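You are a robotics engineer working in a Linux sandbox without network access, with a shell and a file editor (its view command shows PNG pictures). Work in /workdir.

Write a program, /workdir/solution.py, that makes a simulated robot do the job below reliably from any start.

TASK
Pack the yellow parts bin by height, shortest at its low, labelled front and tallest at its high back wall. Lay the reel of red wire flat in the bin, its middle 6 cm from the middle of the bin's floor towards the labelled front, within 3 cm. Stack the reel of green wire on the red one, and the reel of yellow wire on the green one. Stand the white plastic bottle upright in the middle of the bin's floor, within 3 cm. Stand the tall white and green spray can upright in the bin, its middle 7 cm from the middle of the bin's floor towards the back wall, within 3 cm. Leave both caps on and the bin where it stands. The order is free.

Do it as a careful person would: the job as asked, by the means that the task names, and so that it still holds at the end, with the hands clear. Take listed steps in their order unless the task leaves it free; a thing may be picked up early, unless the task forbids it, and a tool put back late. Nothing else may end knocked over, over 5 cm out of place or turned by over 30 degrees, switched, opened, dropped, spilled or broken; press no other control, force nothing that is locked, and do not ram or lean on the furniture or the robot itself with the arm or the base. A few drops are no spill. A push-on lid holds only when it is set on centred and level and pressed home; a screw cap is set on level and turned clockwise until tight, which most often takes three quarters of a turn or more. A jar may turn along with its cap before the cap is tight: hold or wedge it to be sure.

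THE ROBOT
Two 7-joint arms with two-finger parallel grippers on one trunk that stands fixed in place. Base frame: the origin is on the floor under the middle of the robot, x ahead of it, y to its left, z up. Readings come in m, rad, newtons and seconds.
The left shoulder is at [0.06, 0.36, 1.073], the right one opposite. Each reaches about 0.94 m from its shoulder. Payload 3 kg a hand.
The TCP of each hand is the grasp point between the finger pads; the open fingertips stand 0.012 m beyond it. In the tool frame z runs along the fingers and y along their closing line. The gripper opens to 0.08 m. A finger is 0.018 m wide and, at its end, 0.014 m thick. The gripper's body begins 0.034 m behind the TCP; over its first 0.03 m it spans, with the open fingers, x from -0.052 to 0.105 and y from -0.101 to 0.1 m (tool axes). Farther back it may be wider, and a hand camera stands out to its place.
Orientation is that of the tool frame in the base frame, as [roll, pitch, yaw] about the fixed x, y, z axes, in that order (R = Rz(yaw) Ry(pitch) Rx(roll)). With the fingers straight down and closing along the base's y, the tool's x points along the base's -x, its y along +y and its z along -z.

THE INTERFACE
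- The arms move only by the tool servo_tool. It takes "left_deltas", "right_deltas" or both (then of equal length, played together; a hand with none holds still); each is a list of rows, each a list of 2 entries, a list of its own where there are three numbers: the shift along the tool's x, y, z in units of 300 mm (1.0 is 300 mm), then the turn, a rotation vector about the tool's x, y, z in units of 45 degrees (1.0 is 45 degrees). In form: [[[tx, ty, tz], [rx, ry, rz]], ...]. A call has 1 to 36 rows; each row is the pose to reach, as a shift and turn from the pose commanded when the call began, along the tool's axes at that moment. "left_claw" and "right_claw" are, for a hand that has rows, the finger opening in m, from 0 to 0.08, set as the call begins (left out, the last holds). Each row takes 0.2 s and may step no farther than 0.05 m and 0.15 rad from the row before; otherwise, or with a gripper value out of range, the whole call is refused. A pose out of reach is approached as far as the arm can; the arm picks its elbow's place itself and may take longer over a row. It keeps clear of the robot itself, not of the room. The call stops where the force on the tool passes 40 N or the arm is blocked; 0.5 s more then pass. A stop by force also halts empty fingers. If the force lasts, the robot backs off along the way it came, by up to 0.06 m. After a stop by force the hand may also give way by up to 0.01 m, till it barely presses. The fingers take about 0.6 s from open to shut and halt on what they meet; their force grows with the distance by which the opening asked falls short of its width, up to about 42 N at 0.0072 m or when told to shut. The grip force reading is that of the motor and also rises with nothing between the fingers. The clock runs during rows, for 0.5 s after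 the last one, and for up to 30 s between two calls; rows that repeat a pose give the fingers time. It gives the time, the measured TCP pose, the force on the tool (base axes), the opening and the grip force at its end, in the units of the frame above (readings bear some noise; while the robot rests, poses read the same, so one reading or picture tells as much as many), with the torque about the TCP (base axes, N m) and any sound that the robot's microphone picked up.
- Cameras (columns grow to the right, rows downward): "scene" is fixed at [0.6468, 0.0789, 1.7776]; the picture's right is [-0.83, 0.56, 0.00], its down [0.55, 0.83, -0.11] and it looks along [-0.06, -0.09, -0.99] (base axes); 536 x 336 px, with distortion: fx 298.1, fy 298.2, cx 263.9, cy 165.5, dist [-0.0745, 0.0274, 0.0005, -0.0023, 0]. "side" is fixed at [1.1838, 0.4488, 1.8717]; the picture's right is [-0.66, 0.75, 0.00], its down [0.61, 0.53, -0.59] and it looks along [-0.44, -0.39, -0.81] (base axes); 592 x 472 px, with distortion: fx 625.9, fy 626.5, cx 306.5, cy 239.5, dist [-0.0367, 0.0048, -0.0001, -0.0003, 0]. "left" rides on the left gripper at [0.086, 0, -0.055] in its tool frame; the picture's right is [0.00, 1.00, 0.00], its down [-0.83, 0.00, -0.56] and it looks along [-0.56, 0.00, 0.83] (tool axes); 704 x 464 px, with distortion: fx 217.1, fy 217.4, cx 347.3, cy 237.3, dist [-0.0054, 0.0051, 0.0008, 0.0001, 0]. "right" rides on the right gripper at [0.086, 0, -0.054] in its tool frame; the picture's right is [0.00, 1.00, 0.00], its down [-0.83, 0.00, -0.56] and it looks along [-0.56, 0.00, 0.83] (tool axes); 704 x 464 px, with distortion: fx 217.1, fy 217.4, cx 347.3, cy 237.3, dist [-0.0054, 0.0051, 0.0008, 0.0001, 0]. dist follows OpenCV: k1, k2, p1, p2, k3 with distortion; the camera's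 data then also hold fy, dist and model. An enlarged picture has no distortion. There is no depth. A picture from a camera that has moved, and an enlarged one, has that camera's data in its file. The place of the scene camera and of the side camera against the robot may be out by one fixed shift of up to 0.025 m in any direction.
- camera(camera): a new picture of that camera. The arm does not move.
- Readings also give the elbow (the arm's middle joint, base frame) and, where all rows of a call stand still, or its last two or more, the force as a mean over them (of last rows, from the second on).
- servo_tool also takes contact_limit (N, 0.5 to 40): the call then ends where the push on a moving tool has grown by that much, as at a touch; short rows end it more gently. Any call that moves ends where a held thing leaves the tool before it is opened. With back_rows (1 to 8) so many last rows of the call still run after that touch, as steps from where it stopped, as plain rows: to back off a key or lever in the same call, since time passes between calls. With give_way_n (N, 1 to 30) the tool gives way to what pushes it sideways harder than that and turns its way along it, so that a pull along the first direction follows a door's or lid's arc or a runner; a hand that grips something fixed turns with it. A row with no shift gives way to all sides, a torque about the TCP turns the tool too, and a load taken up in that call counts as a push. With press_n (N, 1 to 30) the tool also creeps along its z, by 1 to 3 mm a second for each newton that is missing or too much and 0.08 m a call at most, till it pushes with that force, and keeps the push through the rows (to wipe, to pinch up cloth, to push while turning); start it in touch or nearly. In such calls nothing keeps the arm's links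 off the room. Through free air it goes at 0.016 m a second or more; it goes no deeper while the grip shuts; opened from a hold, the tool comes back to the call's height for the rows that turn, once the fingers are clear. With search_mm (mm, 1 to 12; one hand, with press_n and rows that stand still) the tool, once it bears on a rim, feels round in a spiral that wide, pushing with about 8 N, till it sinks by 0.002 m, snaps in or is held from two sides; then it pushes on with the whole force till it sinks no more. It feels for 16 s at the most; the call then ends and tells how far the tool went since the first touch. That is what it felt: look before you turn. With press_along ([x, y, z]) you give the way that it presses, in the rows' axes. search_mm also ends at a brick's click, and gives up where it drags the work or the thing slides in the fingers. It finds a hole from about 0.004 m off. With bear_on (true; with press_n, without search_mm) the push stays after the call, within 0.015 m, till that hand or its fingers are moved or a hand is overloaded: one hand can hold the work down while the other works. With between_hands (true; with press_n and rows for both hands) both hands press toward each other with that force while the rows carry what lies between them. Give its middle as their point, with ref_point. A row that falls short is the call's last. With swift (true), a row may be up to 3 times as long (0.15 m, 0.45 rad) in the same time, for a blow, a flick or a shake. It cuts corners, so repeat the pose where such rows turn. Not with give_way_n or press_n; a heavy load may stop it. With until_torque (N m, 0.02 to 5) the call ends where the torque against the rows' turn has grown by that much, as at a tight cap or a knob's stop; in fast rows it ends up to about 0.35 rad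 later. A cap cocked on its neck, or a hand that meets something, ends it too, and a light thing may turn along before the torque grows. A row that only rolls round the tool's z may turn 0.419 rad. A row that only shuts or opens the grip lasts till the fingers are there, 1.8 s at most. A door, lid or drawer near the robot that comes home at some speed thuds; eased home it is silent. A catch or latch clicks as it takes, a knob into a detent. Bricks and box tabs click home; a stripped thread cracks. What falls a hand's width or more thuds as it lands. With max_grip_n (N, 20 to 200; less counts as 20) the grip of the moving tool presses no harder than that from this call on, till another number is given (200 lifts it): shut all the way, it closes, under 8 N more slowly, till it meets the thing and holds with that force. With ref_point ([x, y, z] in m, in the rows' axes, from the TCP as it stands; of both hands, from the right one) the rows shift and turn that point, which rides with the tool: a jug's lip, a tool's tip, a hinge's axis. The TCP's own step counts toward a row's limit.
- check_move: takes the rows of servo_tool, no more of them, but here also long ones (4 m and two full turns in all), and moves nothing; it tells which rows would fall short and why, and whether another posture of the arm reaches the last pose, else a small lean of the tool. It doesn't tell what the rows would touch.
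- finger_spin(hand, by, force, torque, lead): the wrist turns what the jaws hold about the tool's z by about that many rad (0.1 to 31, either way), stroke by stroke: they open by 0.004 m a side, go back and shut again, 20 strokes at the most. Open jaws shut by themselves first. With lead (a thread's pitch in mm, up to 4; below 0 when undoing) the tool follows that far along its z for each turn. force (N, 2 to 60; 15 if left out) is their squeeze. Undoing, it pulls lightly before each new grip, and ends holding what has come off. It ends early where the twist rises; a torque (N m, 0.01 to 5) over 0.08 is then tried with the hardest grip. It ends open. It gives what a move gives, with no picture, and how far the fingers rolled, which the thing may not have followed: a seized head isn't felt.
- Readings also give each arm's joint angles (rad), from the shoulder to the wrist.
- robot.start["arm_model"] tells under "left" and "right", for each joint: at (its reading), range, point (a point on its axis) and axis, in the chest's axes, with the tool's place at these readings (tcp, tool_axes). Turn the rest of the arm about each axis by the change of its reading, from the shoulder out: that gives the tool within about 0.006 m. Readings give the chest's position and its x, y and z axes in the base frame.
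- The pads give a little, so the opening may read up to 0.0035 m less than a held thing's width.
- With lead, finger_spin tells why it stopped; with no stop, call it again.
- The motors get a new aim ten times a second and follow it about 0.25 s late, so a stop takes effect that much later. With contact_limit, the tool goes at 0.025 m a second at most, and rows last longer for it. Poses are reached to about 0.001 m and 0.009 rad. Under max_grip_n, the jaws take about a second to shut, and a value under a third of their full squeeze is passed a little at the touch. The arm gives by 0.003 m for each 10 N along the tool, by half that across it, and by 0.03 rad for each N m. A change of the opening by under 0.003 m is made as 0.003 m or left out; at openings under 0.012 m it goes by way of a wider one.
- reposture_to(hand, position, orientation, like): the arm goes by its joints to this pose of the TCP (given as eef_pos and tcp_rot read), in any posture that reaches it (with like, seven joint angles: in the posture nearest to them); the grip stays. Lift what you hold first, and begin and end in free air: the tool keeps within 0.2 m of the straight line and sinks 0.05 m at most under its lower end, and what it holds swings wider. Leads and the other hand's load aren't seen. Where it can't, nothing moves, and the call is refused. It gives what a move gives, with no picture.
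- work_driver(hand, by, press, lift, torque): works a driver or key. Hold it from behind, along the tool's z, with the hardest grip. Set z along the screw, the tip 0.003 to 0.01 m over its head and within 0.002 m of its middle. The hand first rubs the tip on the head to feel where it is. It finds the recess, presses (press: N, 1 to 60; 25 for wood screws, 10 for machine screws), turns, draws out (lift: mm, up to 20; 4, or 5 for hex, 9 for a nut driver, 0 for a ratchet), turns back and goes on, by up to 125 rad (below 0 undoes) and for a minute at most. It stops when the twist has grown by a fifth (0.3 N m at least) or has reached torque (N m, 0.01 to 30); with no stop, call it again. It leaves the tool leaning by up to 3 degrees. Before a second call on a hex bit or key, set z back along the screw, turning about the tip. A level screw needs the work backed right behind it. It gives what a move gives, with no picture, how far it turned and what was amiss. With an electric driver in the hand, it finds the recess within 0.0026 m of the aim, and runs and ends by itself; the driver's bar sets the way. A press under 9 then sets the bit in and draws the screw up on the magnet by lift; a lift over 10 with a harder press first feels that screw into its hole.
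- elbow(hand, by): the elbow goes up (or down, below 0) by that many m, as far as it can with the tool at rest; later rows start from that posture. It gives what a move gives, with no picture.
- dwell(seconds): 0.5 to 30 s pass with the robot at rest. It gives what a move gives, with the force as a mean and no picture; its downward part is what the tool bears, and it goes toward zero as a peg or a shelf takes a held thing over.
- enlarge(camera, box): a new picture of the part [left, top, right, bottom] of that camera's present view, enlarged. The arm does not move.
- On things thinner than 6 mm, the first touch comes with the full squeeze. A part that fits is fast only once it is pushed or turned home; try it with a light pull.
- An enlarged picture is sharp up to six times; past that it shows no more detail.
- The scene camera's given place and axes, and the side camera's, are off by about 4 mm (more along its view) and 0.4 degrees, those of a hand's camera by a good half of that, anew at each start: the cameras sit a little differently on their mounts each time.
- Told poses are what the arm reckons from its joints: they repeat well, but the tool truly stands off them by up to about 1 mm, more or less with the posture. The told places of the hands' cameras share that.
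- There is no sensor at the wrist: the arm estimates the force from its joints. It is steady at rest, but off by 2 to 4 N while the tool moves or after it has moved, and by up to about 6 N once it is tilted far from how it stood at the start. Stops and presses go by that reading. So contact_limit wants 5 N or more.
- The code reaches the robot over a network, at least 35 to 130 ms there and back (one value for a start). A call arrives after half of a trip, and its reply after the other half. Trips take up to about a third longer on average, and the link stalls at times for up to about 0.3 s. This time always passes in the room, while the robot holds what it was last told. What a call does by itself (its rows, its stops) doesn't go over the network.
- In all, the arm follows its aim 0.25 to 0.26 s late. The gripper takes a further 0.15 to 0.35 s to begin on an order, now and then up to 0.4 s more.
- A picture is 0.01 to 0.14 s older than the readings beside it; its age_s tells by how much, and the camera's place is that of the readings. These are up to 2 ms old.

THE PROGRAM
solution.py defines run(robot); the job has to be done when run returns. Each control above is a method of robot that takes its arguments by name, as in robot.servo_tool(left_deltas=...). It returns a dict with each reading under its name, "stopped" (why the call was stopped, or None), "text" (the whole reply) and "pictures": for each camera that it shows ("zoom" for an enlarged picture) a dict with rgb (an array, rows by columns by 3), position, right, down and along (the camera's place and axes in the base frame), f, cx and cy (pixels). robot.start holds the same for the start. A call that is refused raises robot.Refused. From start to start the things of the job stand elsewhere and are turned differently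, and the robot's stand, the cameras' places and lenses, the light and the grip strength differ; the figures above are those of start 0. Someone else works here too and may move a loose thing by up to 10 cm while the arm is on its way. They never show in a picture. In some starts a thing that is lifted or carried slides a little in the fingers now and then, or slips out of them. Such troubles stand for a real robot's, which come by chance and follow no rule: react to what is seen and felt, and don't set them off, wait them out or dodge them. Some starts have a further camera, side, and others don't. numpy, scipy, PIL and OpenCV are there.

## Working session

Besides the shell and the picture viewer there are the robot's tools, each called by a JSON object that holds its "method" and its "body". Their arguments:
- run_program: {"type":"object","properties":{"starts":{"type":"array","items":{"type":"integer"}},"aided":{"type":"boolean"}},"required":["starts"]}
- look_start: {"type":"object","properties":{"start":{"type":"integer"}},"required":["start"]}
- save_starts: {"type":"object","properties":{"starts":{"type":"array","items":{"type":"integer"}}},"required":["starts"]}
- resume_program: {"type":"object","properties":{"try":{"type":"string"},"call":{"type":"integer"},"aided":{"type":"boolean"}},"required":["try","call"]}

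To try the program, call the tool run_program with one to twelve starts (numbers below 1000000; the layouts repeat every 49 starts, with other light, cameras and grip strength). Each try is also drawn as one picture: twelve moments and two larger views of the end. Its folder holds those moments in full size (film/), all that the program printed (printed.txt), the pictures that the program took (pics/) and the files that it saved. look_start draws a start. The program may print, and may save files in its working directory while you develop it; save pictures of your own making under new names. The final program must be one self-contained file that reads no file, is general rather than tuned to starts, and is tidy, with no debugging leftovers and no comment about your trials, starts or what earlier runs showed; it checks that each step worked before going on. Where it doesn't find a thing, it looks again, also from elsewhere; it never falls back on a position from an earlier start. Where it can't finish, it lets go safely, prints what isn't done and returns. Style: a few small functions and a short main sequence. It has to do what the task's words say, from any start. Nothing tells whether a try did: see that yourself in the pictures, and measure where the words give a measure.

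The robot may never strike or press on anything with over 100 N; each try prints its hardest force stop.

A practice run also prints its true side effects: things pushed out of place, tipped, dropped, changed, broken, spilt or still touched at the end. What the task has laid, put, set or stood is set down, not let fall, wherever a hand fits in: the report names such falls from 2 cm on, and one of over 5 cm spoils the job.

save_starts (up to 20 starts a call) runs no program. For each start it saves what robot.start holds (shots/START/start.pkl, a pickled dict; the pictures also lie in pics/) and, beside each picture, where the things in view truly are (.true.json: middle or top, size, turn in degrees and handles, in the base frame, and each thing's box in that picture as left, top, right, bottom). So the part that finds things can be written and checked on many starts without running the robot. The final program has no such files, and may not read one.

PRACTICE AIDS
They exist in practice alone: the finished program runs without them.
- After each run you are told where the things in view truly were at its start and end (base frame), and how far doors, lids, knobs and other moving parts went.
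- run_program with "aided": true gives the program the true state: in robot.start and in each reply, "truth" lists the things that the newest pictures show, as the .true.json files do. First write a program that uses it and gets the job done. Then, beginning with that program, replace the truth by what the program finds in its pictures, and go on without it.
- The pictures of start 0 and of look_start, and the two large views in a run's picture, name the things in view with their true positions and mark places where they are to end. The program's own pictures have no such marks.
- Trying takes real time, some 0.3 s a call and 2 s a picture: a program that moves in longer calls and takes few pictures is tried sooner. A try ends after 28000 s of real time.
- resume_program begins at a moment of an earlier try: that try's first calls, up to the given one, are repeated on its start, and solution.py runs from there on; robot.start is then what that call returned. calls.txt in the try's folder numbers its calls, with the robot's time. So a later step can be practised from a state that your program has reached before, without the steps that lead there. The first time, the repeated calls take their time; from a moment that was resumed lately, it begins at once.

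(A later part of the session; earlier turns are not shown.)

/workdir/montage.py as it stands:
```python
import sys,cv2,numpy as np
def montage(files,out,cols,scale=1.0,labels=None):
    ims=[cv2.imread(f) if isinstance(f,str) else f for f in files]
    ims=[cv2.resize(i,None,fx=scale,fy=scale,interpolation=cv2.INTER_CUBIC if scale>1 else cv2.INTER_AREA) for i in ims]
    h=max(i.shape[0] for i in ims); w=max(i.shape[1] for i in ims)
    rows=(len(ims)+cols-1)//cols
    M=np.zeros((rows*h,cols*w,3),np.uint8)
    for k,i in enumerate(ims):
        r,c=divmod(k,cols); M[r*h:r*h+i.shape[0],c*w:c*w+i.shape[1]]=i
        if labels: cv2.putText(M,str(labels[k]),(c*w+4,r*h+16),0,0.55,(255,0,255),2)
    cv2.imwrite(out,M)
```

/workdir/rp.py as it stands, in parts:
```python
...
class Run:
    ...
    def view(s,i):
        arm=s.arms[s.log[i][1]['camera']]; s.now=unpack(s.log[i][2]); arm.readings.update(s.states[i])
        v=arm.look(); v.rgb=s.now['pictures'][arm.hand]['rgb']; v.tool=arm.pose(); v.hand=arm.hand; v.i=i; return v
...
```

```bash
cd /workdir && cat v2/e_plan.py v2/f_job.py v2/z_dev.py
```

```text
# ---------------------------------------------------------------- planning

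def comfort(arm, poses, gap, blocks, least):
    """Merits of tool poses, by the room round hand and forearm and the arm's ease (-inf: won't do), and their wrist rolls."""
    hand, merit = hand_points(gap), np.full(len(poses), -np.inf)
    reached, joints, points = arm.solve(poses)
    for i in np.flatnonzero(reached):
        body = carried(hand, poses[i])
        forearm = np.vstack([np.linspace(2.07 * points[i, 6] - 1.07 * poses[i, :3], points[i, 5], 4),
                             np.linspace(points[i, 5], points[i, 3], 8)])
        room = min(distance(body, blocks), 2 * (body[:, 2].min() - BENCH) + 0.005,
                   distance(forearm, blocks) - 0.058, forearm[:, 2].min() - BENCH - 0.07)
        if room > least:
            overhang = body[body[:, 2] < BENCH + 0.15, 0].max(initial=poses[i, 0]) - poses[i, 0]
            merit[i] = 0.01 * np.log(min(room, 0.02)) - 0.01 * max(1.1 - joints[i, 3], 0) - 0.06 * overhang
    return merit, joints[:, 6]


def grips(bench, name):
    """Where to grip a thing, firmest first; below 0, a reel on its edge is to be laid on its other face."""
    pose = bench.poses[name]
    usual = GRIPS[name] if bench.inside(pose) else GRIPS[name][:2]
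    if tilt(pose) < 1 or name == "bottle":
        return usual
    return [CAN_BODY] if name == "can" else [side * grip for grip in usual for side in (1, -1)]


def grasps(pose, grip):
    """Tool poses that grip a thing, each with the pitch at which the thing then stands upright."""
    yaws, pitches = np.radians(np.meshgrid(np.arange(0, 360, 10), (-48, -33, -20, -10, 0, 10, 21, 33, 48))).reshape(2, -1)
    standing = np.round(pitches - (tilt(pose) - np.pi * (grip < 0)) * np.cos(yaws), 2)
    keep = (tilt(pose) * np.abs(np.sin(yaws)) < 0.2) & (np.abs(standing) < 1.65)
    point = placed(np.array([0, 0, grip]), pose)
    return np.array([(*point, yaw + heading(pose), pitch) for yaw, pitch in zip(yaws, pitches)])[keep], standing[keep]


def set_downs(bench, goals, grip, pitch):
    """Tool poses that bring a thing to these goals, and each one's goal by number."""
    yaws = np.radians(np.arange(0, 360, 10)) + bench.poses["bin"][5]
    poses = []
    for goal in goals:
        # The hand meets the bin's walls before a reel is quite down on its floor.
        short = 0.018 * (bench.inside(goal) and goal[2] < FLOOR + 0.02)
        poses += [(*goal[:2], goal[2] + abs(grip) + short, yaw, pitch) for yaw in yaws]
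    return np.array(poses), np.repeat(np.arange(len(goals)), len(yaws))


def slack(move):
    """How far a thing could slide down in the fingers and still be held."""
    return SHAPES[move.name].height / 2 - abs(move.grip) + 0.012


def carry_path(bench, move, roll=None):
    """The way from pick to over put, no higher than hand and load need to clear things."""
    load = (placed(SHAPES[move.name].skin, bench.poses[move.name]) - move.pick[:3] - (0, 0, slack(move))) @ tool_axes(move.pick)
    points, blocks = np.vstack([hand_points(WIDTH[move.name]), load]), bench.blocks(move.name)
    poses = move.arm.line(raised(move.pick, 0.02), raised(move.put, slack(move) + 0.005), roll)
    for pose in poses:
        body = carried(points, pose)
        beside, above = gaps(body, blocks)
        pose[2] += max(0.01 - above[beside < 0.022].min(initial=1), BENCH + 0.005 - body[:, 2].min(), 0)
    travelled = np.append(0, np.cumsum(np.linalg.norm(np.diff(poses[:, [0, 1, 3, 4]], axis=0) * (1, 1, 0.1, 0.1), axis=1)))
    poses[:, 2] = (poses[:, 2] - 2 * np.abs(travelled - travelled[:, None])).max(1)
    return poses


def is_reachable(bench, move):
    ends = [raised(end, max(TRAVEL - end[2], 0.05)) for end in (move.pick, move.put)]
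    return move.arm.solve(np.vstack([carry_path(bench, move)[::3], ends]))[0].all()


class Planner:
    """Chooses moves. Each mishap adds some chance to the choice, so that a grasp which went wrong isn't taken every time."""

    def __init__(self, arms):
        self.arms, self.mishaps, self.random = arms, 0, np.random.default_rng(0)

    def options(self, bench, name, goals, arm, grip):
        """Some good moves for one arm and grip, with their merits."""
        pose, blocks = bench.poses[name], bench.blocks(name)
        picks, standing = grasps(pose, grip)
        take, before = comfort(arm, picks, WIDTH[name] + 0.016, blocks, 0.004)
        take += 0.001 * min(self.mishaps, 5) * self.random.standard_normal(len(picks)) - 0.05 * max(-arm.side * pose[1], 0)
        for pitch in np.unique(standing[np.isfinite(take)]):
            puts, ranks = set_downs(bench, goals, grip, pitch)
            if distance(carried(HAND, puts[0]), prisms(name, goals[0])) < 0.001 and name == "can":
                continue
            leave, after = comfort(arm, puts, WIDTH[name] + 0.009, blocks, 0.001)
            merit = np.where(standing == pitch, take - 0.006 * pitch ** 2, -np.inf)[:, None] + leave - 0.002 * ranks
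            merit -= 0.002 * np.abs(after - before[:, None])
            spins = pose[5] + puts[:, 3] - picks[:, 3:4]
            if name == "bottle" and bench.inside(goals[0]):
                skew = np.abs(wrap(spins - bench.poses["bin"][5], np.pi))
                merit -= np.where(skew < 0.3, 0.02 * skew, np.inf)
            for i, j in zip(*np.unravel_index(np.argsort(-merit, None)[:40:8], merit.shape)):
                if np.isfinite(merit[i, j]):
                    yield merit[i, j], Move(name, arm, grip, picks[i], puts[j], upright(*goals[ranks[j]][:3], spins[i, j]))

    def move(self, bench, name, goals):
        """The best move that brings a thing to one of these goals, or None."""
        core = SHAPES[name].skin * (0.8, 0.8, 1)
        goals = [goal for goal in goals if distance(placed(core, raised(goal, 0.006)), bench.blocks(name)) > 0]
        for grip in grips(bench, name) if goals else ():
            options = [option for arm in self.arms for option in self.options(bench, name, goals, arm, grip)]
            for _, move in sorted(options, key=lambda option: -option[0]):
                if is_reachable(bench, move):
                    return move
        return None

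    def packing(self, bench, name, halts=()):
        """A move into the bin, or else to one of these halts."""
        return self.move(bench, name, bench.goals(name)) or self.move(bench, name, halts)

    def making_way(self, bench, name):
        """A move after which a thing can be packed: of things out of the bin, of itself, or of its neighbours."""
        for other in reversed(ORDER[ORDER.index(name) + 1:]):
            if bench.inside(bench.poses[other]):
                return self.move(bench, other, bench.spare_spots(other)[:6])
        near = sorted((other for other in ORDER if other != name and not bench.inside(bench.poses[other])),
                      key=lambda other: np.linalg.norm(bench.poses[other][:2] - bench.poses[name][:2]))
        for others in [(), *combinations(near, 1), *combinations(near[:3], 2)]:
            cleared = bench.changed(dict.fromkeys(others))
            halts = first(3, (spot for spot in bench.spare_spots(name, *others) if self.packing(cleared.changed({name: spot}), name)))
            move = self.packing(cleared, name, halts)
            if move and others:
                spots = (spot for spot in bench.spare_spots(others[0]) if self.packing(cleared.changed({others[0]: spot}), name, halts))
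                move = self.move(bench, others[0], first(3, spots))
            if move:
                return move
        return None


# ---------------------------------------------------------------- the job

class Job:
    def __init__(self, robot):
        readings = dict(robot.start)
        self.arms = [Arm(robot, hand, readings) for hand in ("right", "left")]
        self.bench, self.planner, self.fallen = Bench({}, []), Planner(self.arms), set()

    def survey(self, *doubted):
        """Look the bench over with both hands, again from elsewhere while something is missing."""
        last = dict(self.bench.poses)
        for x, shift, z in ((0.63, 0, 1.15), (0.7, 0.06, 1.08), (0.56, -0.06, 1.08), (0.63, 0, 1.15)):
            views = []
            for y in (0.4, 0.14):
                for arm in self.arms:
                    arm.fly([x, arm.side * y + shift, z, 0, 0])
                views += [arm.look() for arm in self.arms]
            if "bin" in last:
                views.append(self.look_into_bin(last["bin"], z))
            missing = self.bench.update(views, doubted)
            if not missing:
                return
            self.bench.poses, doubted = {**last, **self.bench.poses}, missing
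        raise Stuck(f"I can't find the {' or the '.join(missing)}")

    def look_into_bin(self, pose, height):
        arm, other = sorted(self.arms, key=lambda arm: -arm.side * pose[1])
        other.park()
        arm.fly([pose[0] - 0.03, pose[1], height, 0, 0])
        return arm.look()

    def approach(self, move):
        """Bring the open fingers round a thing, looking on the way; False if it isn't there or the way is blocked."""
        arm, pick = move.arm, move.pick
        for other in self.arms:
            if other is not arm:
                other.park()
        if not arm.fly(raised(pick, max(TRAVEL - pick[2], 0.08)), WIDTH[move.name] + 0.016):
            return False
        for height in (0.05, 0):
            if not self.bench.unchanged(arm.look(), move.name):
                return False
            pick = np.array([*placed(np.array([0, 0, move.grip]), self.bench.poses[move.name]), *pick[3:]])
            if np.linalg.norm((pick - move.pick)[:3]) > 0.009 or not arm.move(raised(pick, height), step=0.01, contact_limit=9):
                return False
        return True

    def carry(self, move):
        """Take a held thing to its goal and lower it till it bears; False if it is lost or meets something on the way."""
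        arm = move.arm
        if not arm.follow(carry_path(self.bench, move, arm.read("joint angles")[6]), step=0.02):
            return False
        for _ in range(2):
            if arm.holds(move.name) and arm.pose()[2] > move.put[2] + 0.004:
                arm.move(raised(move.put, -0.006), step=0.004, contact_limit=7)
        return arm.holds(move.name) and arm.pose()[2] < move.put[2] + slack(move) + 0.003

    def put_back(self, move):
        arm = move.arm
        height = max(arm.pose()[2], FLOOR + 0.16 + SHAPES[move.name].height / 2 + move.grip)
        if arm.rise(height) and arm.move(raised(move.pick, height - move.pick[2])):
            arm.move(raised(move.pick, -0.004), step=0.004, contact_limit=9)

    def transfer(self, move):
        """Carry out a move; False where something came between."""
        name, arm = move.name, move.arm
        if not self.approach(move):
            return False
        move = move._replace(pick=arm.pose())
        arm.fingers(0)
        gripped = arm.holds(name)
        if gripped and name == "can" and name in self.fallen and not tilt(self.bench.poses[name]):
            # A fall can unseat the cap, which the can is lifted by: press it home.
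            arm.move(raised(move.pick, -0.025), step=0.002, contact_limit=24)
        arrived = gripped and self.carry(move)
        if gripped and not arrived and arm.holds(name):
            self.put_back(move)
        if gripped and not arm.holds(name):
            self.fallen.add(name)
        arm.fingers(WIDTH[name] + 0.009)
        if not arrived:
            return False
        self.fallen.discard(name)
        self.bench.poses[name] = move.goal
        return arm.rise(max(TRAVEL, move.put[2] + 0.08)) and self.bench.unchanged(arm.look(), name)

    def next_move(self):
        """What to do next, or None when all is in place. A thing that fell into place is set down anew where the hand gets at it."""
        for name in ORDER:
            done = self.bench.in_place(name)
            move = self.planner.packing(self.bench, name) if name in self.fallen or not done else None
            if not move and not done:
                move = self.planner.making_way(self.bench, name)
                if not move:
                    raise Stuck(f"the hand can't get at the {name}")
            if move:
                return move
            self.fallen.discard(name)
        return None

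    def undone(self):
        return [name for name in ORDER if len(self.bench.poses) < len(SHAPES) or not self.bench.in_place(name)]

    def pack(self):
        for _ in range(25):
            move = self.next_move()
            if not move:
                self.survey()
                if not self.undone():
                    return
            elif not self.transfer(move):
                self.planner.mishaps += 1
                self.survey(*self.fallen & {move.name})


def run(robot):
    job = Job(robot)
    try:
        job.survey()
        job.pack()
    except (Stuck, robot.Refused) as reason:
        print(f"Stopped: {reason}")
    for arm in job.arms:
        arm.park()
    print(f"Not done: {', '.join(job.undone())}" if job.undone() else "The bin is packed.")


# ================================================================ DEV TRAILER
import pickle as _pickle, time as _time, traceback as _tb
_TRUE = {"red reel": "red wire reel", "green reel": "green wire reel", "yellow reel": "yellow wire reel", "bottle": "alcohol bottle", "can": "activator can", "bin": "parts bin"}
_F = None
_W = {}
def _say(*a):
    print(*a, file=_F, flush=True)
def _r(x, n=3):
    return np.round(np.asarray(x, float), n).tolist()
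def _absorb(r):
    for x in r.get('truth') or ():
        for n, t in _TRUE.items():
            if x['name'] == t and 'centre' in x:
                c = x['centre']
                _W[n] = np.array([c[0], c[1], c[2] + {'bottle': 0.0015, 'can': 0.015}.get(n, 0), x['tilt'], x['yaw'] + 90])
def _errs(bench, names=None):
    o = []
    for n in names or _TRUE:
        p = bench.poses.get(n)
        if p is None: o.append(f'{n[:3]} ?'); continue
        if n not in _W: o.append(f'{n[:3]} {_r(p)}'); continue
        w = _W[n]; d = (p[:3] - w[:3]) * 1000
        s = f'{n[:3]} {d[0]:.0f},{d[1]:.0f}' + (f',{d[2]:.0f}' if n != 'bin' and abs(d[2]) > 2 else '')
        if n in ('bin', 'bottle'): s += f' a{np.degrees(wrap(p[5] - np.radians(w[4]), np.pi)):.0f}'
        if tilt(p) or w[3] > 3: s += f' tilt {np.degrees(tilt(p)):.0f}/{w[3]}'
        o.append(s)
    return ' | '.join(o)
class _Proxy:
    def __init__(s, robot):
        s.robot, s.start, s.Refused, s.log, s.n = robot, robot.start, robot.Refused, [], 0
        s.log.append(('start', {}, s.pack(robot.start))); _absorb(robot.start)
    def pack(s, r):
        r = {k: v for k, v in r.items() if k != 'text'}
        r['pictures'] = {k: {**p, 'rgb': cv2.imencode('.png', p['rgb'])[1]} for k, p in (r.get('pictures') or {}).items()}
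        return r
    def __getattr__(s, name):
        def call(**kw):
            r = getattr(s.robot, name)(**kw); s.n += 1; _absorb(r)
            s.log.append((name, kw, s.pack(r)))
            if name != 'camera':
                h = 'left' if 'left_deltas' in kw or kw.get('hand') == 'left' else 'right'
                _say(f"    {s.n} t{r['t']:.0f} {h[0]} rows{len(kw.get(h + '_deltas', ()))} {_r(r[h + '_eef_pos'])} gap {r[h + '_finger_gap']:.4f}", (r['stopped'] or '')[:100], r.get('sound') or '')
            return r
        return call
def _wrap(cls, name, after):
    f = getattr(cls, name)
    def g(self, *a, **k):
        t = _time.process_time(); r = f(self, *a, **k); after(self, a, r, _time.process_time() - t); return r
    setattr(cls, name, g)
_wrap(Bench, 'update', lambda b, a, r, t: _say(f'SURVEY {t:.0f}s missing {r} doubted {a[1:]}:', _errs(b)))
_wrap(Bench, 'unchanged', lambda b, a, r, t: _say(f'  LOOK {r}', _errs(b, [a[1]])))
_wrap(Job, 'next_move', lambda j, a, r, t: _say(f'PLAN {t:.0f}s ->', r and (r.name, r.arm.hand, r.grip, _r(r.pick), _r(r.put))))
_wrap(Job, 'transfer', lambda j, a, r, t: _say(f'DONE {a[0].name} {r}', _errs(j.bench, [a[0].name]), 'true', _r(_W.get(a[0].name, ()))))
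_run = run
def run(robot):
    global _F
    _F = open('trace.txt', 'w'); _W.clear()
    p = _Proxy(robot)
    try:
        _run(p)
    except Exception:
        _say(_tb.format_exc()); print(_tb.format_exc()[-600:])
    finally:
        _pickle.dump(p.log, open('log.pkl', 'wb'))
```

```bash
cd /workdir && cat ev.sh && ls runs | sed 's/_start.*//' | uniq -c && cat rp.py t18.py t19.py ed.py
```

```text
#!/bin/bash
# mishaps of a batch
for d in "$@"; do echo "== ${d#runs/} $(tail -1 $d/printed.txt | cut -c1-60)"
grep -E 'DONE.*False|left the tool|Error|missing \[.[a-z]|SURVEY.*tilt|force on the tool passed|blocked' $d/trace.txt | sed -E 's/stopped in row/row/; s/\((right|left) hand\)//; s/; the command.*//; s/ doubted [^:]*:/:/' | awk '{ if ($1=="SURVEY") { n=split($0,a,"|"); s=a[1]; for(i=2;i<=n;i++) if (a[i] ~ /tilt|\?/) s=s "|" a[i]; print s } else print }' | cut -c1-130 | head -${N:-12}; done
      1 003
      1 004
      1 005
     12 006
      5 007
      1 008
      2 009
      8 010
     12 011
      1 012
      1 013
     10 014
     10 015
     12 016
"""Offline access to the logs of the dev trailer."""
import sys,types,time,pickle,cv2,numpy as np
from montage import montage
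def load(dev=False):
    import glob
    m=types.ModuleType('S'); exec(compile(''.join(open(p).read() for p in sorted(glob.glob('v2/[a-f]_*.py'))),'S','exec'),m.__dict__); return m
S=load()
TRUE = {"red reel": "red wire reel", "green reel": "green wire reel", "yellow reel": "yellow wire reel","bottle": "alcohol bottle", "can": "activator can", "bin": "parts bin"}
def unpack(r):
    r=dict(r); r['pictures']={k:{**p,'rgb':cv2.imdecode(p['rgb'],1)} for k,p in r['pictures'].items()}; return r
class Run:
    def __init__(s,name):
        s.name=name; s.log=pickle.load(open(f'runs/{name}/log.pkl','rb')); s.start=unpack(s.log[0][2]); s.job=S.Job(s)
        s.arms={a.hand:a for a in s.job.arms}; s.worlds=[]; W={}; s.states=[]; st={}
        for _,_,r in s.log:
            for x in r.get('truth') or ():
                for n,t in TRUE.items():
                    if x['name']==t and 'centre' in x:
                        c=x['centre']; W[n]=np.array([c[0],c[1],c[2]+{'bottle':.0015,'can':.015}.get(n,0),np.radians(x['tilt'])*(x['tilt']>3),0,np.radians(x['yaw']+90)])
            s.worlds.append(dict(W)); st={**st,**r}; s.states.append(st)
        s.looks=[i for i,e in enumerate(s.log) if e[0]=='camera']
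    def camera(s,camera): return s.now
    def view(s,i):
        arm=s.arms[s.log[i][1]['camera']]; s.now=unpack(s.log[i][2]); arm.readings.update(s.states[i])
        v=arm.look(); v.rgb=s.now['pictures'][arm.hand]['rgb']; v.tool=arm.pose(); v.hand=arm.hand; v.i=i; return v
    def bench(s,i):
        b=S.Bench(dict(s.worlds[i]),[]); return b
def draw(v,items,scale=3,boxed=None):
    im=cv2.resize(v.rgb[:,:,::-1],None,fx=scale,fy=scale,interpolation=cv2.INTER_CUBIC)
    im[cv2.resize(np.isnan(v.tones['dark']).astype(np.uint8),None,fx=scale,fy=scale)>0]//=2
    allp=[]
    for n,p,c in items:
        for part in S.SHAPES[n].parts:
            px=(v.pixels(S.placed(part,p))+.5)*scale-.5; allp.append(px)
            if c: cv2.polylines(im,[cv2.convexHull((px*16).clip(-1e6,1e6).astype(np.int32))],True,c,1,cv2.LINE_AA,4)
    if boxed:
        a=np.vstack(allp); c=((a.min(0)+a.max(0))/2).clip(0,im.shape[1::-1]); r=int(min(np.ptp(a,axis=0).max()*.7+20,700))
        im=cv2.resize(cv2.getRectSubPix(im,(2*r,2*r),tuple(map(float,c))),(boxed,boxed),interpolation=cv2.INTER_AREA)
    return im
from rp import *
def state(name):
    R=Run(name); j=R.job; j.bench=S.Bench(dict(R.worlds[-1]),[R.view(i) for i in R.looks[-5:]]); return R,j,j.bench
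def top(b,name,spots,S_=700):
    im=np.full((int(.55*S_),int(1.3*S_),3),255,np.uint8); f=lambda p:(int((.65-p[1])*S_),int((1.0-p[0])*S_))
    X,Y=np.mgrid[1.0:.45:-1/S_,.65:-.65:-1/S_]; v=b.views[0]
    for v in (b.views[0],b.views[1]):
        px=v.pixels(np.stack([X,Y,X*0+.76],-1)).astype(np.float32); w=cv2.remap(v.rgb[:,:,::-1].copy(),px[...,0],px[...,1],1)[:im.shape[0],:im.shape[1]]
        m=(Y*np.sign(v.tool[1])>-.02)[:w.shape[0],:w.shape[1]]; im[:w.shape[0],:w.shape[1]][m]=w[m]
    for n,p in b.poses.items():
        for part in S.SHAPES[n].parts: cv2.polylines(im,[cv2.convexHull(np.array([f(q) for q in S.placed(part,p)]))],True,(255,0,0),1)
    for k,s in enumerate(spots): cv2.putText(im,str(k),(f(s)[0]-5,f(s)[1]+4),0,.4,(0,0,255),1)
    return im
if __name__=='__main__':
  ims=[]
  for run,name in (('011_start86','red reel'),('011_start65','yellow reel')):
    R,j,b=state(run); spots=b.spare_spots(name); ims.append(top(b,name,spots))
    for gone in ([],['bottle'],['can'],['bottle','can']):
        bb=b.changed(dict.fromkeys(gone)); picks,st=S.grasps(b.poses[name],.013)
        print(run,gone,[(a.hand,{float(p):int(k) for p in np.unique(st) if (k:=np.isfinite(t[st==p]).sum())}) for a in j.arms for t in [S.comfort(a,picks,.069,bb.blocks(name),.004)[0]]])
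    print([k for k,s in enumerate(spots[:20]) if j.planner.packing(b.changed({name:s}),name)])
  montage(ims,'pics/m.png',1)
# lying things on the bench: can they be planned?
from t18 import *
rng=np.random.default_rng(int(sys.argv[1])); name=sys.argv[2]
for run in ['011_start59','011_start61','011_start63','011_start64','011_start68','010_start49']:
    R,j,b0=state(run); w0=R.worlds[R.looks[3]]
    for k in range(3):
        b=b0.changed({n:w0[n] for n in S.ORDER[S.ORDER.index(name):]})
        while True:
            way=rng.uniform(0,6.3); p=np.array([*w0[name][:2]+rng.normal(0,.05,2)+(0,.04),.78,-1.57*np.sin(way),1.57*np.cos(way),way+(np.pi/2 if rng.random()<.3 else 0)]); p=b.settled(name,p)
            pts=S.placed(S.SHAPES[name].skin,p)
            if S.distance(pts,b.blocks(name))>0.003 and pts[:,0].min()>.6 and not b.inside(p): break
        b.poses[name]=p; j.bench=b; o=f'{run} {p[:2].round(2)} h{np.degrees(way):.0f}:'
        for k in range(6):
            t=time.time()
            try: m=j.next_move()
            except S.Stuck as e: o+=f' STUCK {e} {time.time()-t:.0f}s'; break
            if not m: break
            o+=f' {m.name[:3]} {m.arm.hand[0]} p{np.degrees(m.pick[4]):.0f}>{np.degrees(m.put[4]):.0f}'+('' if b.inside(m.goal) else f' to {m.goal[:2].round(2)} {time.time()-t:.0f}s')+' |'; b.poses[m.name]=m.goal
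        print(o,flush=True)
def sub(p,*pairs):
    p='v2/'+p+'.py'; s=open(p).read()
    for a,b in pairs:
        assert s.count(a)==1,(p,a,s.count(a))
        s=s.replace(a,b)
    open(p,'w').write(s)
def between(p,a,b,new):
    p='v2/'+p+'.py'; s=open(p).read(); i=s.index(a); j=s.index(b,i) if b else len(s)
    open(p,'w').write(s[:i]+new+s[j:])
```

```bash
cd /workdir && ./ev.sh runs/01[3-6]_* 2>&1 | cut -c1-200 | head -230
```

```text
== 013_start52 0 [0.7589, -0.5285, 0.927] [0.0, 1.2, -0.6] 0.0698 None  [(0
grep: runs/013_start52/trace.txt: No such file or directory
== 014_start66 The bin is packed.
DONE yellow reel False yel -64,-6 true [0.665, 0.291, 0.772, 0.0, 156.0]
SURVEY 9s missing []: red 0,0 | yel 0,-0,-3 tilt 10/0.0 
    86 t234 r rows18 [0.674, -0.416, 0.96] gap 0.0000 row 4 : the held thing left the tool
DONE can False can 3,-0 true [0.668, -0.511, 0.852, 0.0, 98.0]
DONE can False can 2,1 true [0.667, -0.51, 0.852, 0.0, 99.0]
DONE can False can -2,-2 true [0.669, -0.509, 0.852, 0.0, 99.0]
DONE can False can 2,3 true [0.667, -0.508, 0.852, 0.0, 98.0]
DONE can False can 1,-3 true [0.668, -0.508, 0.852, 0.0, 100.0]
DONE can False can 1,-1 true [0.667, -0.506, 0.852, 0.0, 101.0]
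DONE can False can 3,-0 true [0.666, -0.506, 0.852, 0.0, 101.0]
DONE can False can 2,-1 true [0.665, -0.506, 0.852, 0.0, 100.0]
    291 t804 r rows17 [0.67, -0.394, 0.96] gap 0.0000 row 4 : the held thing left the tool
== 014_start67 The bin is packed.
== 014_start69 The bin is packed.
DONE green reel False gre -36,80 true [0.683, -0.245, 0.772, 0.0, 130.0]
== 014_start70 Not done: can
    65 t171 r rows13 [0.774, -0.215, 0.96] gap 0.0000 row 4 : the held thing left the tool
DONE can False can -1,-123,50 tilt 0/90.0 true [0.771, -0.209, 0.801, 90.0, 269.0]
SURVEY 22s missing []: red -1,-1 | can 1,-25,-21 tilt 72/90.0 
DONE can False can 8,-0 true [0.712, -0.15, 0.852, 0.0, 259.0]
DONE can False can 2,1 true [0.712, -0.15, 0.852, 0.0, 259.0]
DONE can False can 2,1 true [0.712, -0.15, 0.852, 0.0, 259.0]
DONE can False can 2,1 true [0.712, -0.15, 0.852, 0.0, 259.0]
DONE can False can 2,1 true [0.712, -0.15, 0.852, 0.0, 259.0]
DONE can False can 2,1 true [0.712, -0.15, 0.852, 0.0, 259.0]
DONE can False can 2,1 true [0.712, -0.15, 0.852, 0.0, 259.0]
DONE can False can 2,1 true [0.711, -0.149, 0.852, 0.0, 258.0]
DONE can False can 2,1 true [0.711, -0.149, 0.852, 0.0, 258.0]
== 014_start71 The bin is packed.
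DONE yellow reel False yel 3,67 true [0.7, 0.267, 0.772, 0.0, 187.0]
    69 t181 r rows15 [0.782, -0.08, 0.992] gap 0.0000 row 4 : the held thing left the tool
DONE bottle False bot -7,3 a3 true [0.79, -0.091, 0.819, 0.0, 270.0]
== 014_start72 The bin is packed.
DONE bottle False bot 4,2 a-11 true [0.69, -0.078, 0.819, 0.0, 2.0]
    68 t171 r rows9 [0.704, -0.056, 1.023] gap 0.0000 row 5 : the held thing left the tool
DONE bottle False bot -83,64,36 a62 tilt 0/90.0 true [0.774, -0.14, 0.782, 90.0, -61.0]
SURVEY 47s missing []: red -1,-1 | bot 5,-3 a7 tilt 90/90.0 
== 014_start73 The bin is packed.
== 014_start74 The bin is packed.
== 014_start75 The bin is packed.
    16 t53 r rows14 [0.648, -0.165, 0.866] gap 0.0000 row 6 : the held thing left the tool
DONE red reel False red -4,-92 true [0.644, -0.227, 0.772, 0.0, 82.0]
    60 t161 l rows11 [0.676, 0.197, 0.881] gap 0.0000 row 5 : the held thing left the tool
DONE yellow reel False yel 8,43 true [0.676, 0.233, 0.772, 0.0, -21.0]
== 014_start86 The bin is packed.
== 015_start66 The bin is packed.
    70 t202 r rows22 [0.674, -0.4, 0.963] gap 0.0000 row 8 : the held thing left the tool
DONE can False can -27,-81 true [0.696, -0.435, 0.852, 0.0, -24.0]
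DONE can False can 3,4 true [0.695, -0.435, 0.852, 0.0, -24.0]
DONE can False can 1,4 true [0.694, -0.437, 0.852, 0.0, -23.0]
== 015_start70 The bin is packed.
DONE green reel False gre 47,-67 true [0.602, -0.13, 0.772, 0.0, 66.0]
    60 t174 l rows17 [0.672, 0.204, 0.854] gap 0.0000 row 5 : the held thing left the tool
DONE yellow reel False yel -1,3 true [0.675, 0.22, 0.772, 0.0, -49.0]
== 015_start76 The bin is packed.
    28 t91 r rows16 [0.631, -0.123, 0.859] gap 0.0155 row 5 : the held thing left the tool
DONE green reel False gre 6,-17 true [0.618, -0.133, 0.772, 0.0, 260.0]
DONE yellow reel False yel -28,42 true [0.685, 0.246, 0.772, 0.0, 108.0]
    78 t222 l rows18 [0.669, 0.084, 0.928] gap 0.0000 row 14 : the held thing left the tool
DONE yellow reel False yel 10,107,-15 tilt 0/90.0 true [0.674, 0.138, 0.787, 90.0, 89.0]
SURVEY 12s missing []: red -1,-3 | yel -0,-1 tilt 90/90.0 
DONE yellow reel False yel 1,-2 tilt 90/90.0 true [0.674, 0.138, 0.787, 90.0, 89.0]
SURVEY 12s missing []: red -1,-3 | yel -2,-1 tilt 90/90.0 
DONE yellow reel False yel 1,-2 tilt 90/90.0 true [0.674, 0.138, 0.787, 90.0, 89.0]
SURVEY 12s missing []: red -1,-3 | yel -2,-1 tilt 90/90.0 
DONE yellow reel False yel 0,-3 tilt 90/90.0 true [0.674, 0.138, 0.787, 90.0, 89.0]
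SURVEY 12s missing []: red -1,-3 | yel -2,-1 tilt 90/90.0 
== 015_start77 The bin is packed.
== 015_start78 The bin is packed.
DONE red reel False red 43,53 true [0.572, -0.239, 0.772, 0.0, -5.0]
SURVEY 13s missing []: red -0,-1,-6 tilt 21/0.0 
DONE red reel False red 3,4 true [0.572, -0.239, 0.772, 0.0, -5.0]
== 015_start79 The bin is packed.
DONE red reel False red -21,56 true [0.607, -0.334, 0.772, 0.0, 93.0]
== 015_start80 The bin is packed.
== 015_start81 The bin is packed.
    16 t59 r rows22 [0.648, -0.164, 0.855] gap 0.0000 row 10 : the held thing left the tool
DONE red reel False red -43,-55 tilt 0/180.0 true [0.683, -0.244, 0.772, 180.0, 177.0]
SURVEY 13s missing []: red -2,2 tilt 0/180.0 
    37 t111 r rows20 [0.68, -0.211, 0.855] gap 0.0000 row 5 : the held thing left the tool
DONE red reel False red -3,-1 tilt 0/180.0 true [0.686, -0.241, 0.772, 180.0, 167.0]
SURVEY 13s missing []: red -4,2 tilt 0/180.0 
DONE red reel False red 51,6 tilt 0/180.0 true [0.633, -0.244, 0.772, 180.0, 166.0]
SURVEY 12s missing []: red -3,2 tilt 0/180.0 
    76 t213 r rows18 [0.623, -0.212, 0.83] gap 0.0178 row 4 : the held thing left the tool
DONE red reel False red -8,-6 tilt 0/180.0 true [0.626, -0.238, 0.772, 180.0, 153.0]
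SURVEY 13s missing []: red -3,1 tilt 0/180.0 
    120 t335 l rows14 [0.661, 0.146, 0.85] gap 0.0266 row 4 : the held thing left the tool
== 015_start82 The bin is packed.
    17 t64 l rows22 [0.663, 0.074, 0.932] gap 0.0003 row 19 : the held thing left the tool
DONE red reel False red 74,-112 true [0.585, -0.077, 0.772, 0.0, 172.0]
== 015_start83 The bin is packed.
    17 t59 r rows22 [0.665, -0.272, 0.835] gap 0.0215 row 4 : the held thing left the tool
DONE red reel False red 2,-7 true [0.663, -0.296, 0.772, 0.0, -37.0]
== 016_start100 The bin is packed.
DONE yellow reel False yel 68,-17 true [0.669, 0.28, 0.772, 0.0, 176.0]
== 016_start101 Not done: can
DONE yellow reel False yel -90,-15 true [0.737, 0.372, 0.772, 0.0, -67.0]
    101 t265 r rows16 [0.808, 0.024, 1.051] gap 0.0000 row 7 : the held thing left the tool
DONE can False can -87,26,40 tilt 0/83.0 true [0.913, -0.037, 0.811, 83.0, 233.0]
SURVEY 21s missing []: red -1,-0 | can 36,43,-25 tilt 90/83.0 
== 016_start102 The bin is packed.
== 016_start103 The bin is packed.
== 016_start104 The bin is packed.
== 016_start105 The bin is packed.
    17 t58 r rows22 [0.665, -0.201, 0.881] gap 0.0096 row 8 : the held thing left the tool
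DONE red reel False red -27,-32 true [0.691, -0.22, 0.772, 0.0, -20.0]
DONE red reel False red 73,51 true [0.617, -0.273, 0.772, 0.0, -19.0]
    82 t225 l rows17 [0.669, 0.232, 0.9] gap 0.0000 row 7 : the held thing left the tool
DONE yellow reel False yel 5,-0 true [0.665, 0.245, 0.772, 0.0, 118.0]
DONE can False can 1,0 true [0.752, -0.294, 0.852, 0.0, 97.0]
== 016_start106 The bin is packed.
== 016_start84 The bin is packed.
    16 t56 r rows20 [0.594, -0.207, 0.831] gap 0.0425 row 4 : the held thing left the tool
DONE red reel False red -0,-20 true [0.592, -0.23, 0.772, 0.0, 13.0]
    74 t205 r rows22 [0.676, -0.26, 0.895] gap 0.0050 row 4 : the held thing left the tool
DONE bottle False bot -4,-7 a2 true [0.682, -0.303, 0.819, 0.0, 137.0]
== 016_start85 The bin is packed.
== 016_start87 The bin is packed.
DONE green reel False gre -65,-47 true [0.75, -0.068, 0.772, 0.0, 117.0]
== 016_start98 The bin is packed.
    19 t64 r rows8 [0.66, 0.085, 0.828] gap 0.0163 row 1 : the held thing left the tool
DONE red reel False red -3,-298,-4 true [0.66, 0.086, 0.776, 0.0, 81.0]
    41 t115 r rows19 [0.653, -0.112, 0.88] gap 0.0337 row 6 : the held thing left the tool
DONE green reel False gre 3,-27 true [0.649, -0.097, 0.772, 0.0, 128.0]
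    91 t232 r rows18 [0.716, -0.047, 0.95] gap 0.0000 row 5 : the held thing left the tool
DONE bottle False bot 3,1 a-4 true [0.712, -0.049, 0.819, 0.0, -80.0]
    125 t324 r rows22 [0.718, -0.226, 0.96] gap 0.0350 row 11 : the held thing left the tool
DONE can False can -5,-199,50 tilt 0/90.0 true [0.688, -0.2, 0.801, 90.0, 80.0]
SURVEY 21s missing []: red -1,-1 | can 1,14,-15 tilt 90/90.0 
DONE can False can 1,-0 true [0.679, -0.09, 0.852, 0.0, 7.0]
== 016_start99 Not done: green reel, yellow reel, bottle, can
DONE red reel False red -87,39 true [0.797, -0.298, 0.772, 0.0, 129.0]
    47 t137 l rows19 [0.714, 0.034, 0.902] gap 0.0302 row 17 : the held thing left the tool
DONE green reel False gre -14,-152,-4 tilt 0/180.0 true [0.729, 0.011, 0.776, 180.0, -78.0]
SURVEY 10s missing []: red -3,-9 | gre 1,-2 tilt 0/180.0 
```

```bash
cd /workdir && ls runs/016_start101 runs/016_start101/film runs/014_start70/film && tail -8 runs/016_start101/trace.txt | cut -c1-250 && python - <<'E'
from rp import *
for n in ('016_start101','014_start70','016_start98'):
    R=Run(n)
    last={}
    for i,(k,kw,r) in enumerate(R.log):
        for x in r.get('truth') or ():
            if 'can' in x['name'] or 'cap' in x['name']:
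                s=str({k:v for k,v in x.items() if k not in('box',)})
                if last.get(x['name'])!=s and len(s)<400:
                    last[x['name']]=s
    print(n); [print('  ',v) for v in last.values()]
    print(R.looks)
E
```

```text
runs/014_start70/film:
00_0s.png
01_45s.png
02_69s.png
03_96s.png
04_122s.png
05_149s.png
06_177s.png
07_243s.png
08_286s.png
09_360s.png
10_429s.png
11_500s.png

runs/016_start101:
calls.txt
film
film.png
log.pkl
pics
printed.txt
solution.py
trace.txt

runs/016_start101/film:
00_0s.png
01_43s.png
02_63s.png
03_79s.png
04_103s.png
05_120s.png
06_149s.png
07_168s.png
08_208s.png
09_232s.png
10_276s.png
11_309s.png
    104 t272 l rows5 [0.629, 0.401, 1.152] gap 0.0799  
    107 t274 r rows6 [0.63, -0.14, 1.15] gap 0.0799  
    108 t276 l rows6 [0.632, 0.139, 1.149] gap 0.0799  
    111 t278 r rows9 [0.419, -0.45, 1.121] gap 0.0799  
    112 t280 r rows0 [0.42, -0.45, 1.12] gap 0.0799  
    113 t281 l rows2 [0.667, 0.103, 1.15] gap 0.0799  
SURVEY 21s missing [] doubted (('can',),): red -1,-0 | gre -1,-1 | yel -2,-2 | bot 5,0 a5 | can 36,43,-25 tilt 90/83.0 | bin 0,1 a-1
    115 t309 l rows10 [0.42, 0.448, 1.118] gap 0.0799  
016_start101
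   {'name': 'activator can', 'centre': [0.913, -0.037, 0.796], 'size': [0.052, 0.052, 0.155], 'yaw': 143.0, 'tilt': 83, 'foot_top_z': [0.75, 0.841]}
   {'name': 'can cap', 'centre': [0.92, 0.118, 0.79], 'size': [0.053, 0.053, 0.051], 'yaw': 108.0, 'tilt': 174, 'foot_top_z': [0.761, 0.819]}
[5, 6, 9, 10, 13, 15, 23, 25, 27, 36, 38, 40, 47, 51, 53, 58, 59, 62, 63, 66, 69, 71, 79, 83, 85, 93, 96, 98, 105, 106, 109, 110, 114]
014_start70
   {'name': 'activator can', 'centre': [0.711, -0.149, 0.837], 'size': [0.052, 0.052, 0.155], 'yaw': 168.0, 'tilt': 0, 'foot_top_z': [0.76, 0.915]}
   {'name': 'can cap', 'centre': [0.757, -0.115, 0.786], 'size': [0.053, 0.053, 0.051], 'yaw': -50.0, 'tilt': 88, 'foot_top_z': [0.752, 0.82]}
[3, 4, 7, 8, 11, 13, 21, 23, 25, 33, 36, 38, 45, 48, 50, 58, 60, 62, 70, 71, 74, 75, 78, 81, 83, 91, 95, 96, 99, 100, 103, 106, 108, 112, 113, 116, 117, 120, 124, 128, 129, 132, 133, 136, 140, 144, 145, 148, 149, 152, 155, 158, 159, 162, 163, 166, 169, 172, 173, 176, 177, 180, 183, 186, 187, 190, 191, 194, 197, 199, 206, 207, 210, 211, 214, 218, 222, 223, 226, 227, 230]
016_start98
   {'name': 'activator can', 'centre': [0.785, 0.101, 0.841], 'size': [0.052, 0.052, 0.155], 'yaw': -2.0, 'tilt': 0, 'foot_top_z': [0.764, 0.919]}
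   {'name': 'can cap', 'centre': [0.785, 0.101, 0.924], 'size': [0.053, 0.053, 0.051], 'yaw': -2.0, 'tilt': 0, 'foot_top_z': [0.898, 0.949]}
[4, 5, 8, 9, 12, 14, 24, 25, 28, 29, 32, 36, 38, 47, 48, 51, 52, 56, 60, 62, 70, 73, 75, 82, 86, 88, 96, 97, 100, 101, 104, 107, 109, 117, 120, 122, 130, 131, 134, 135, 139, 142, 144, 151, 154, 155, 158, 159, 162, 165, 167, 175, 179, 180, 183, 184, 187]
```

```bash
cd /workdir && python - <<'E'
from rp import *
ims=[]
for n,idx in (('016_start101',(109,110,114)),('014_start70',(74,78,81,83,91,99))):
    R=Run(n)
    for i in idx:
        v=R.view(i); ims.append(np.ascontiguousarray(v.rgb[:,:,::-1]))
montage(ims,'pics/m.png',3)
E
```

```text
(no output)
```

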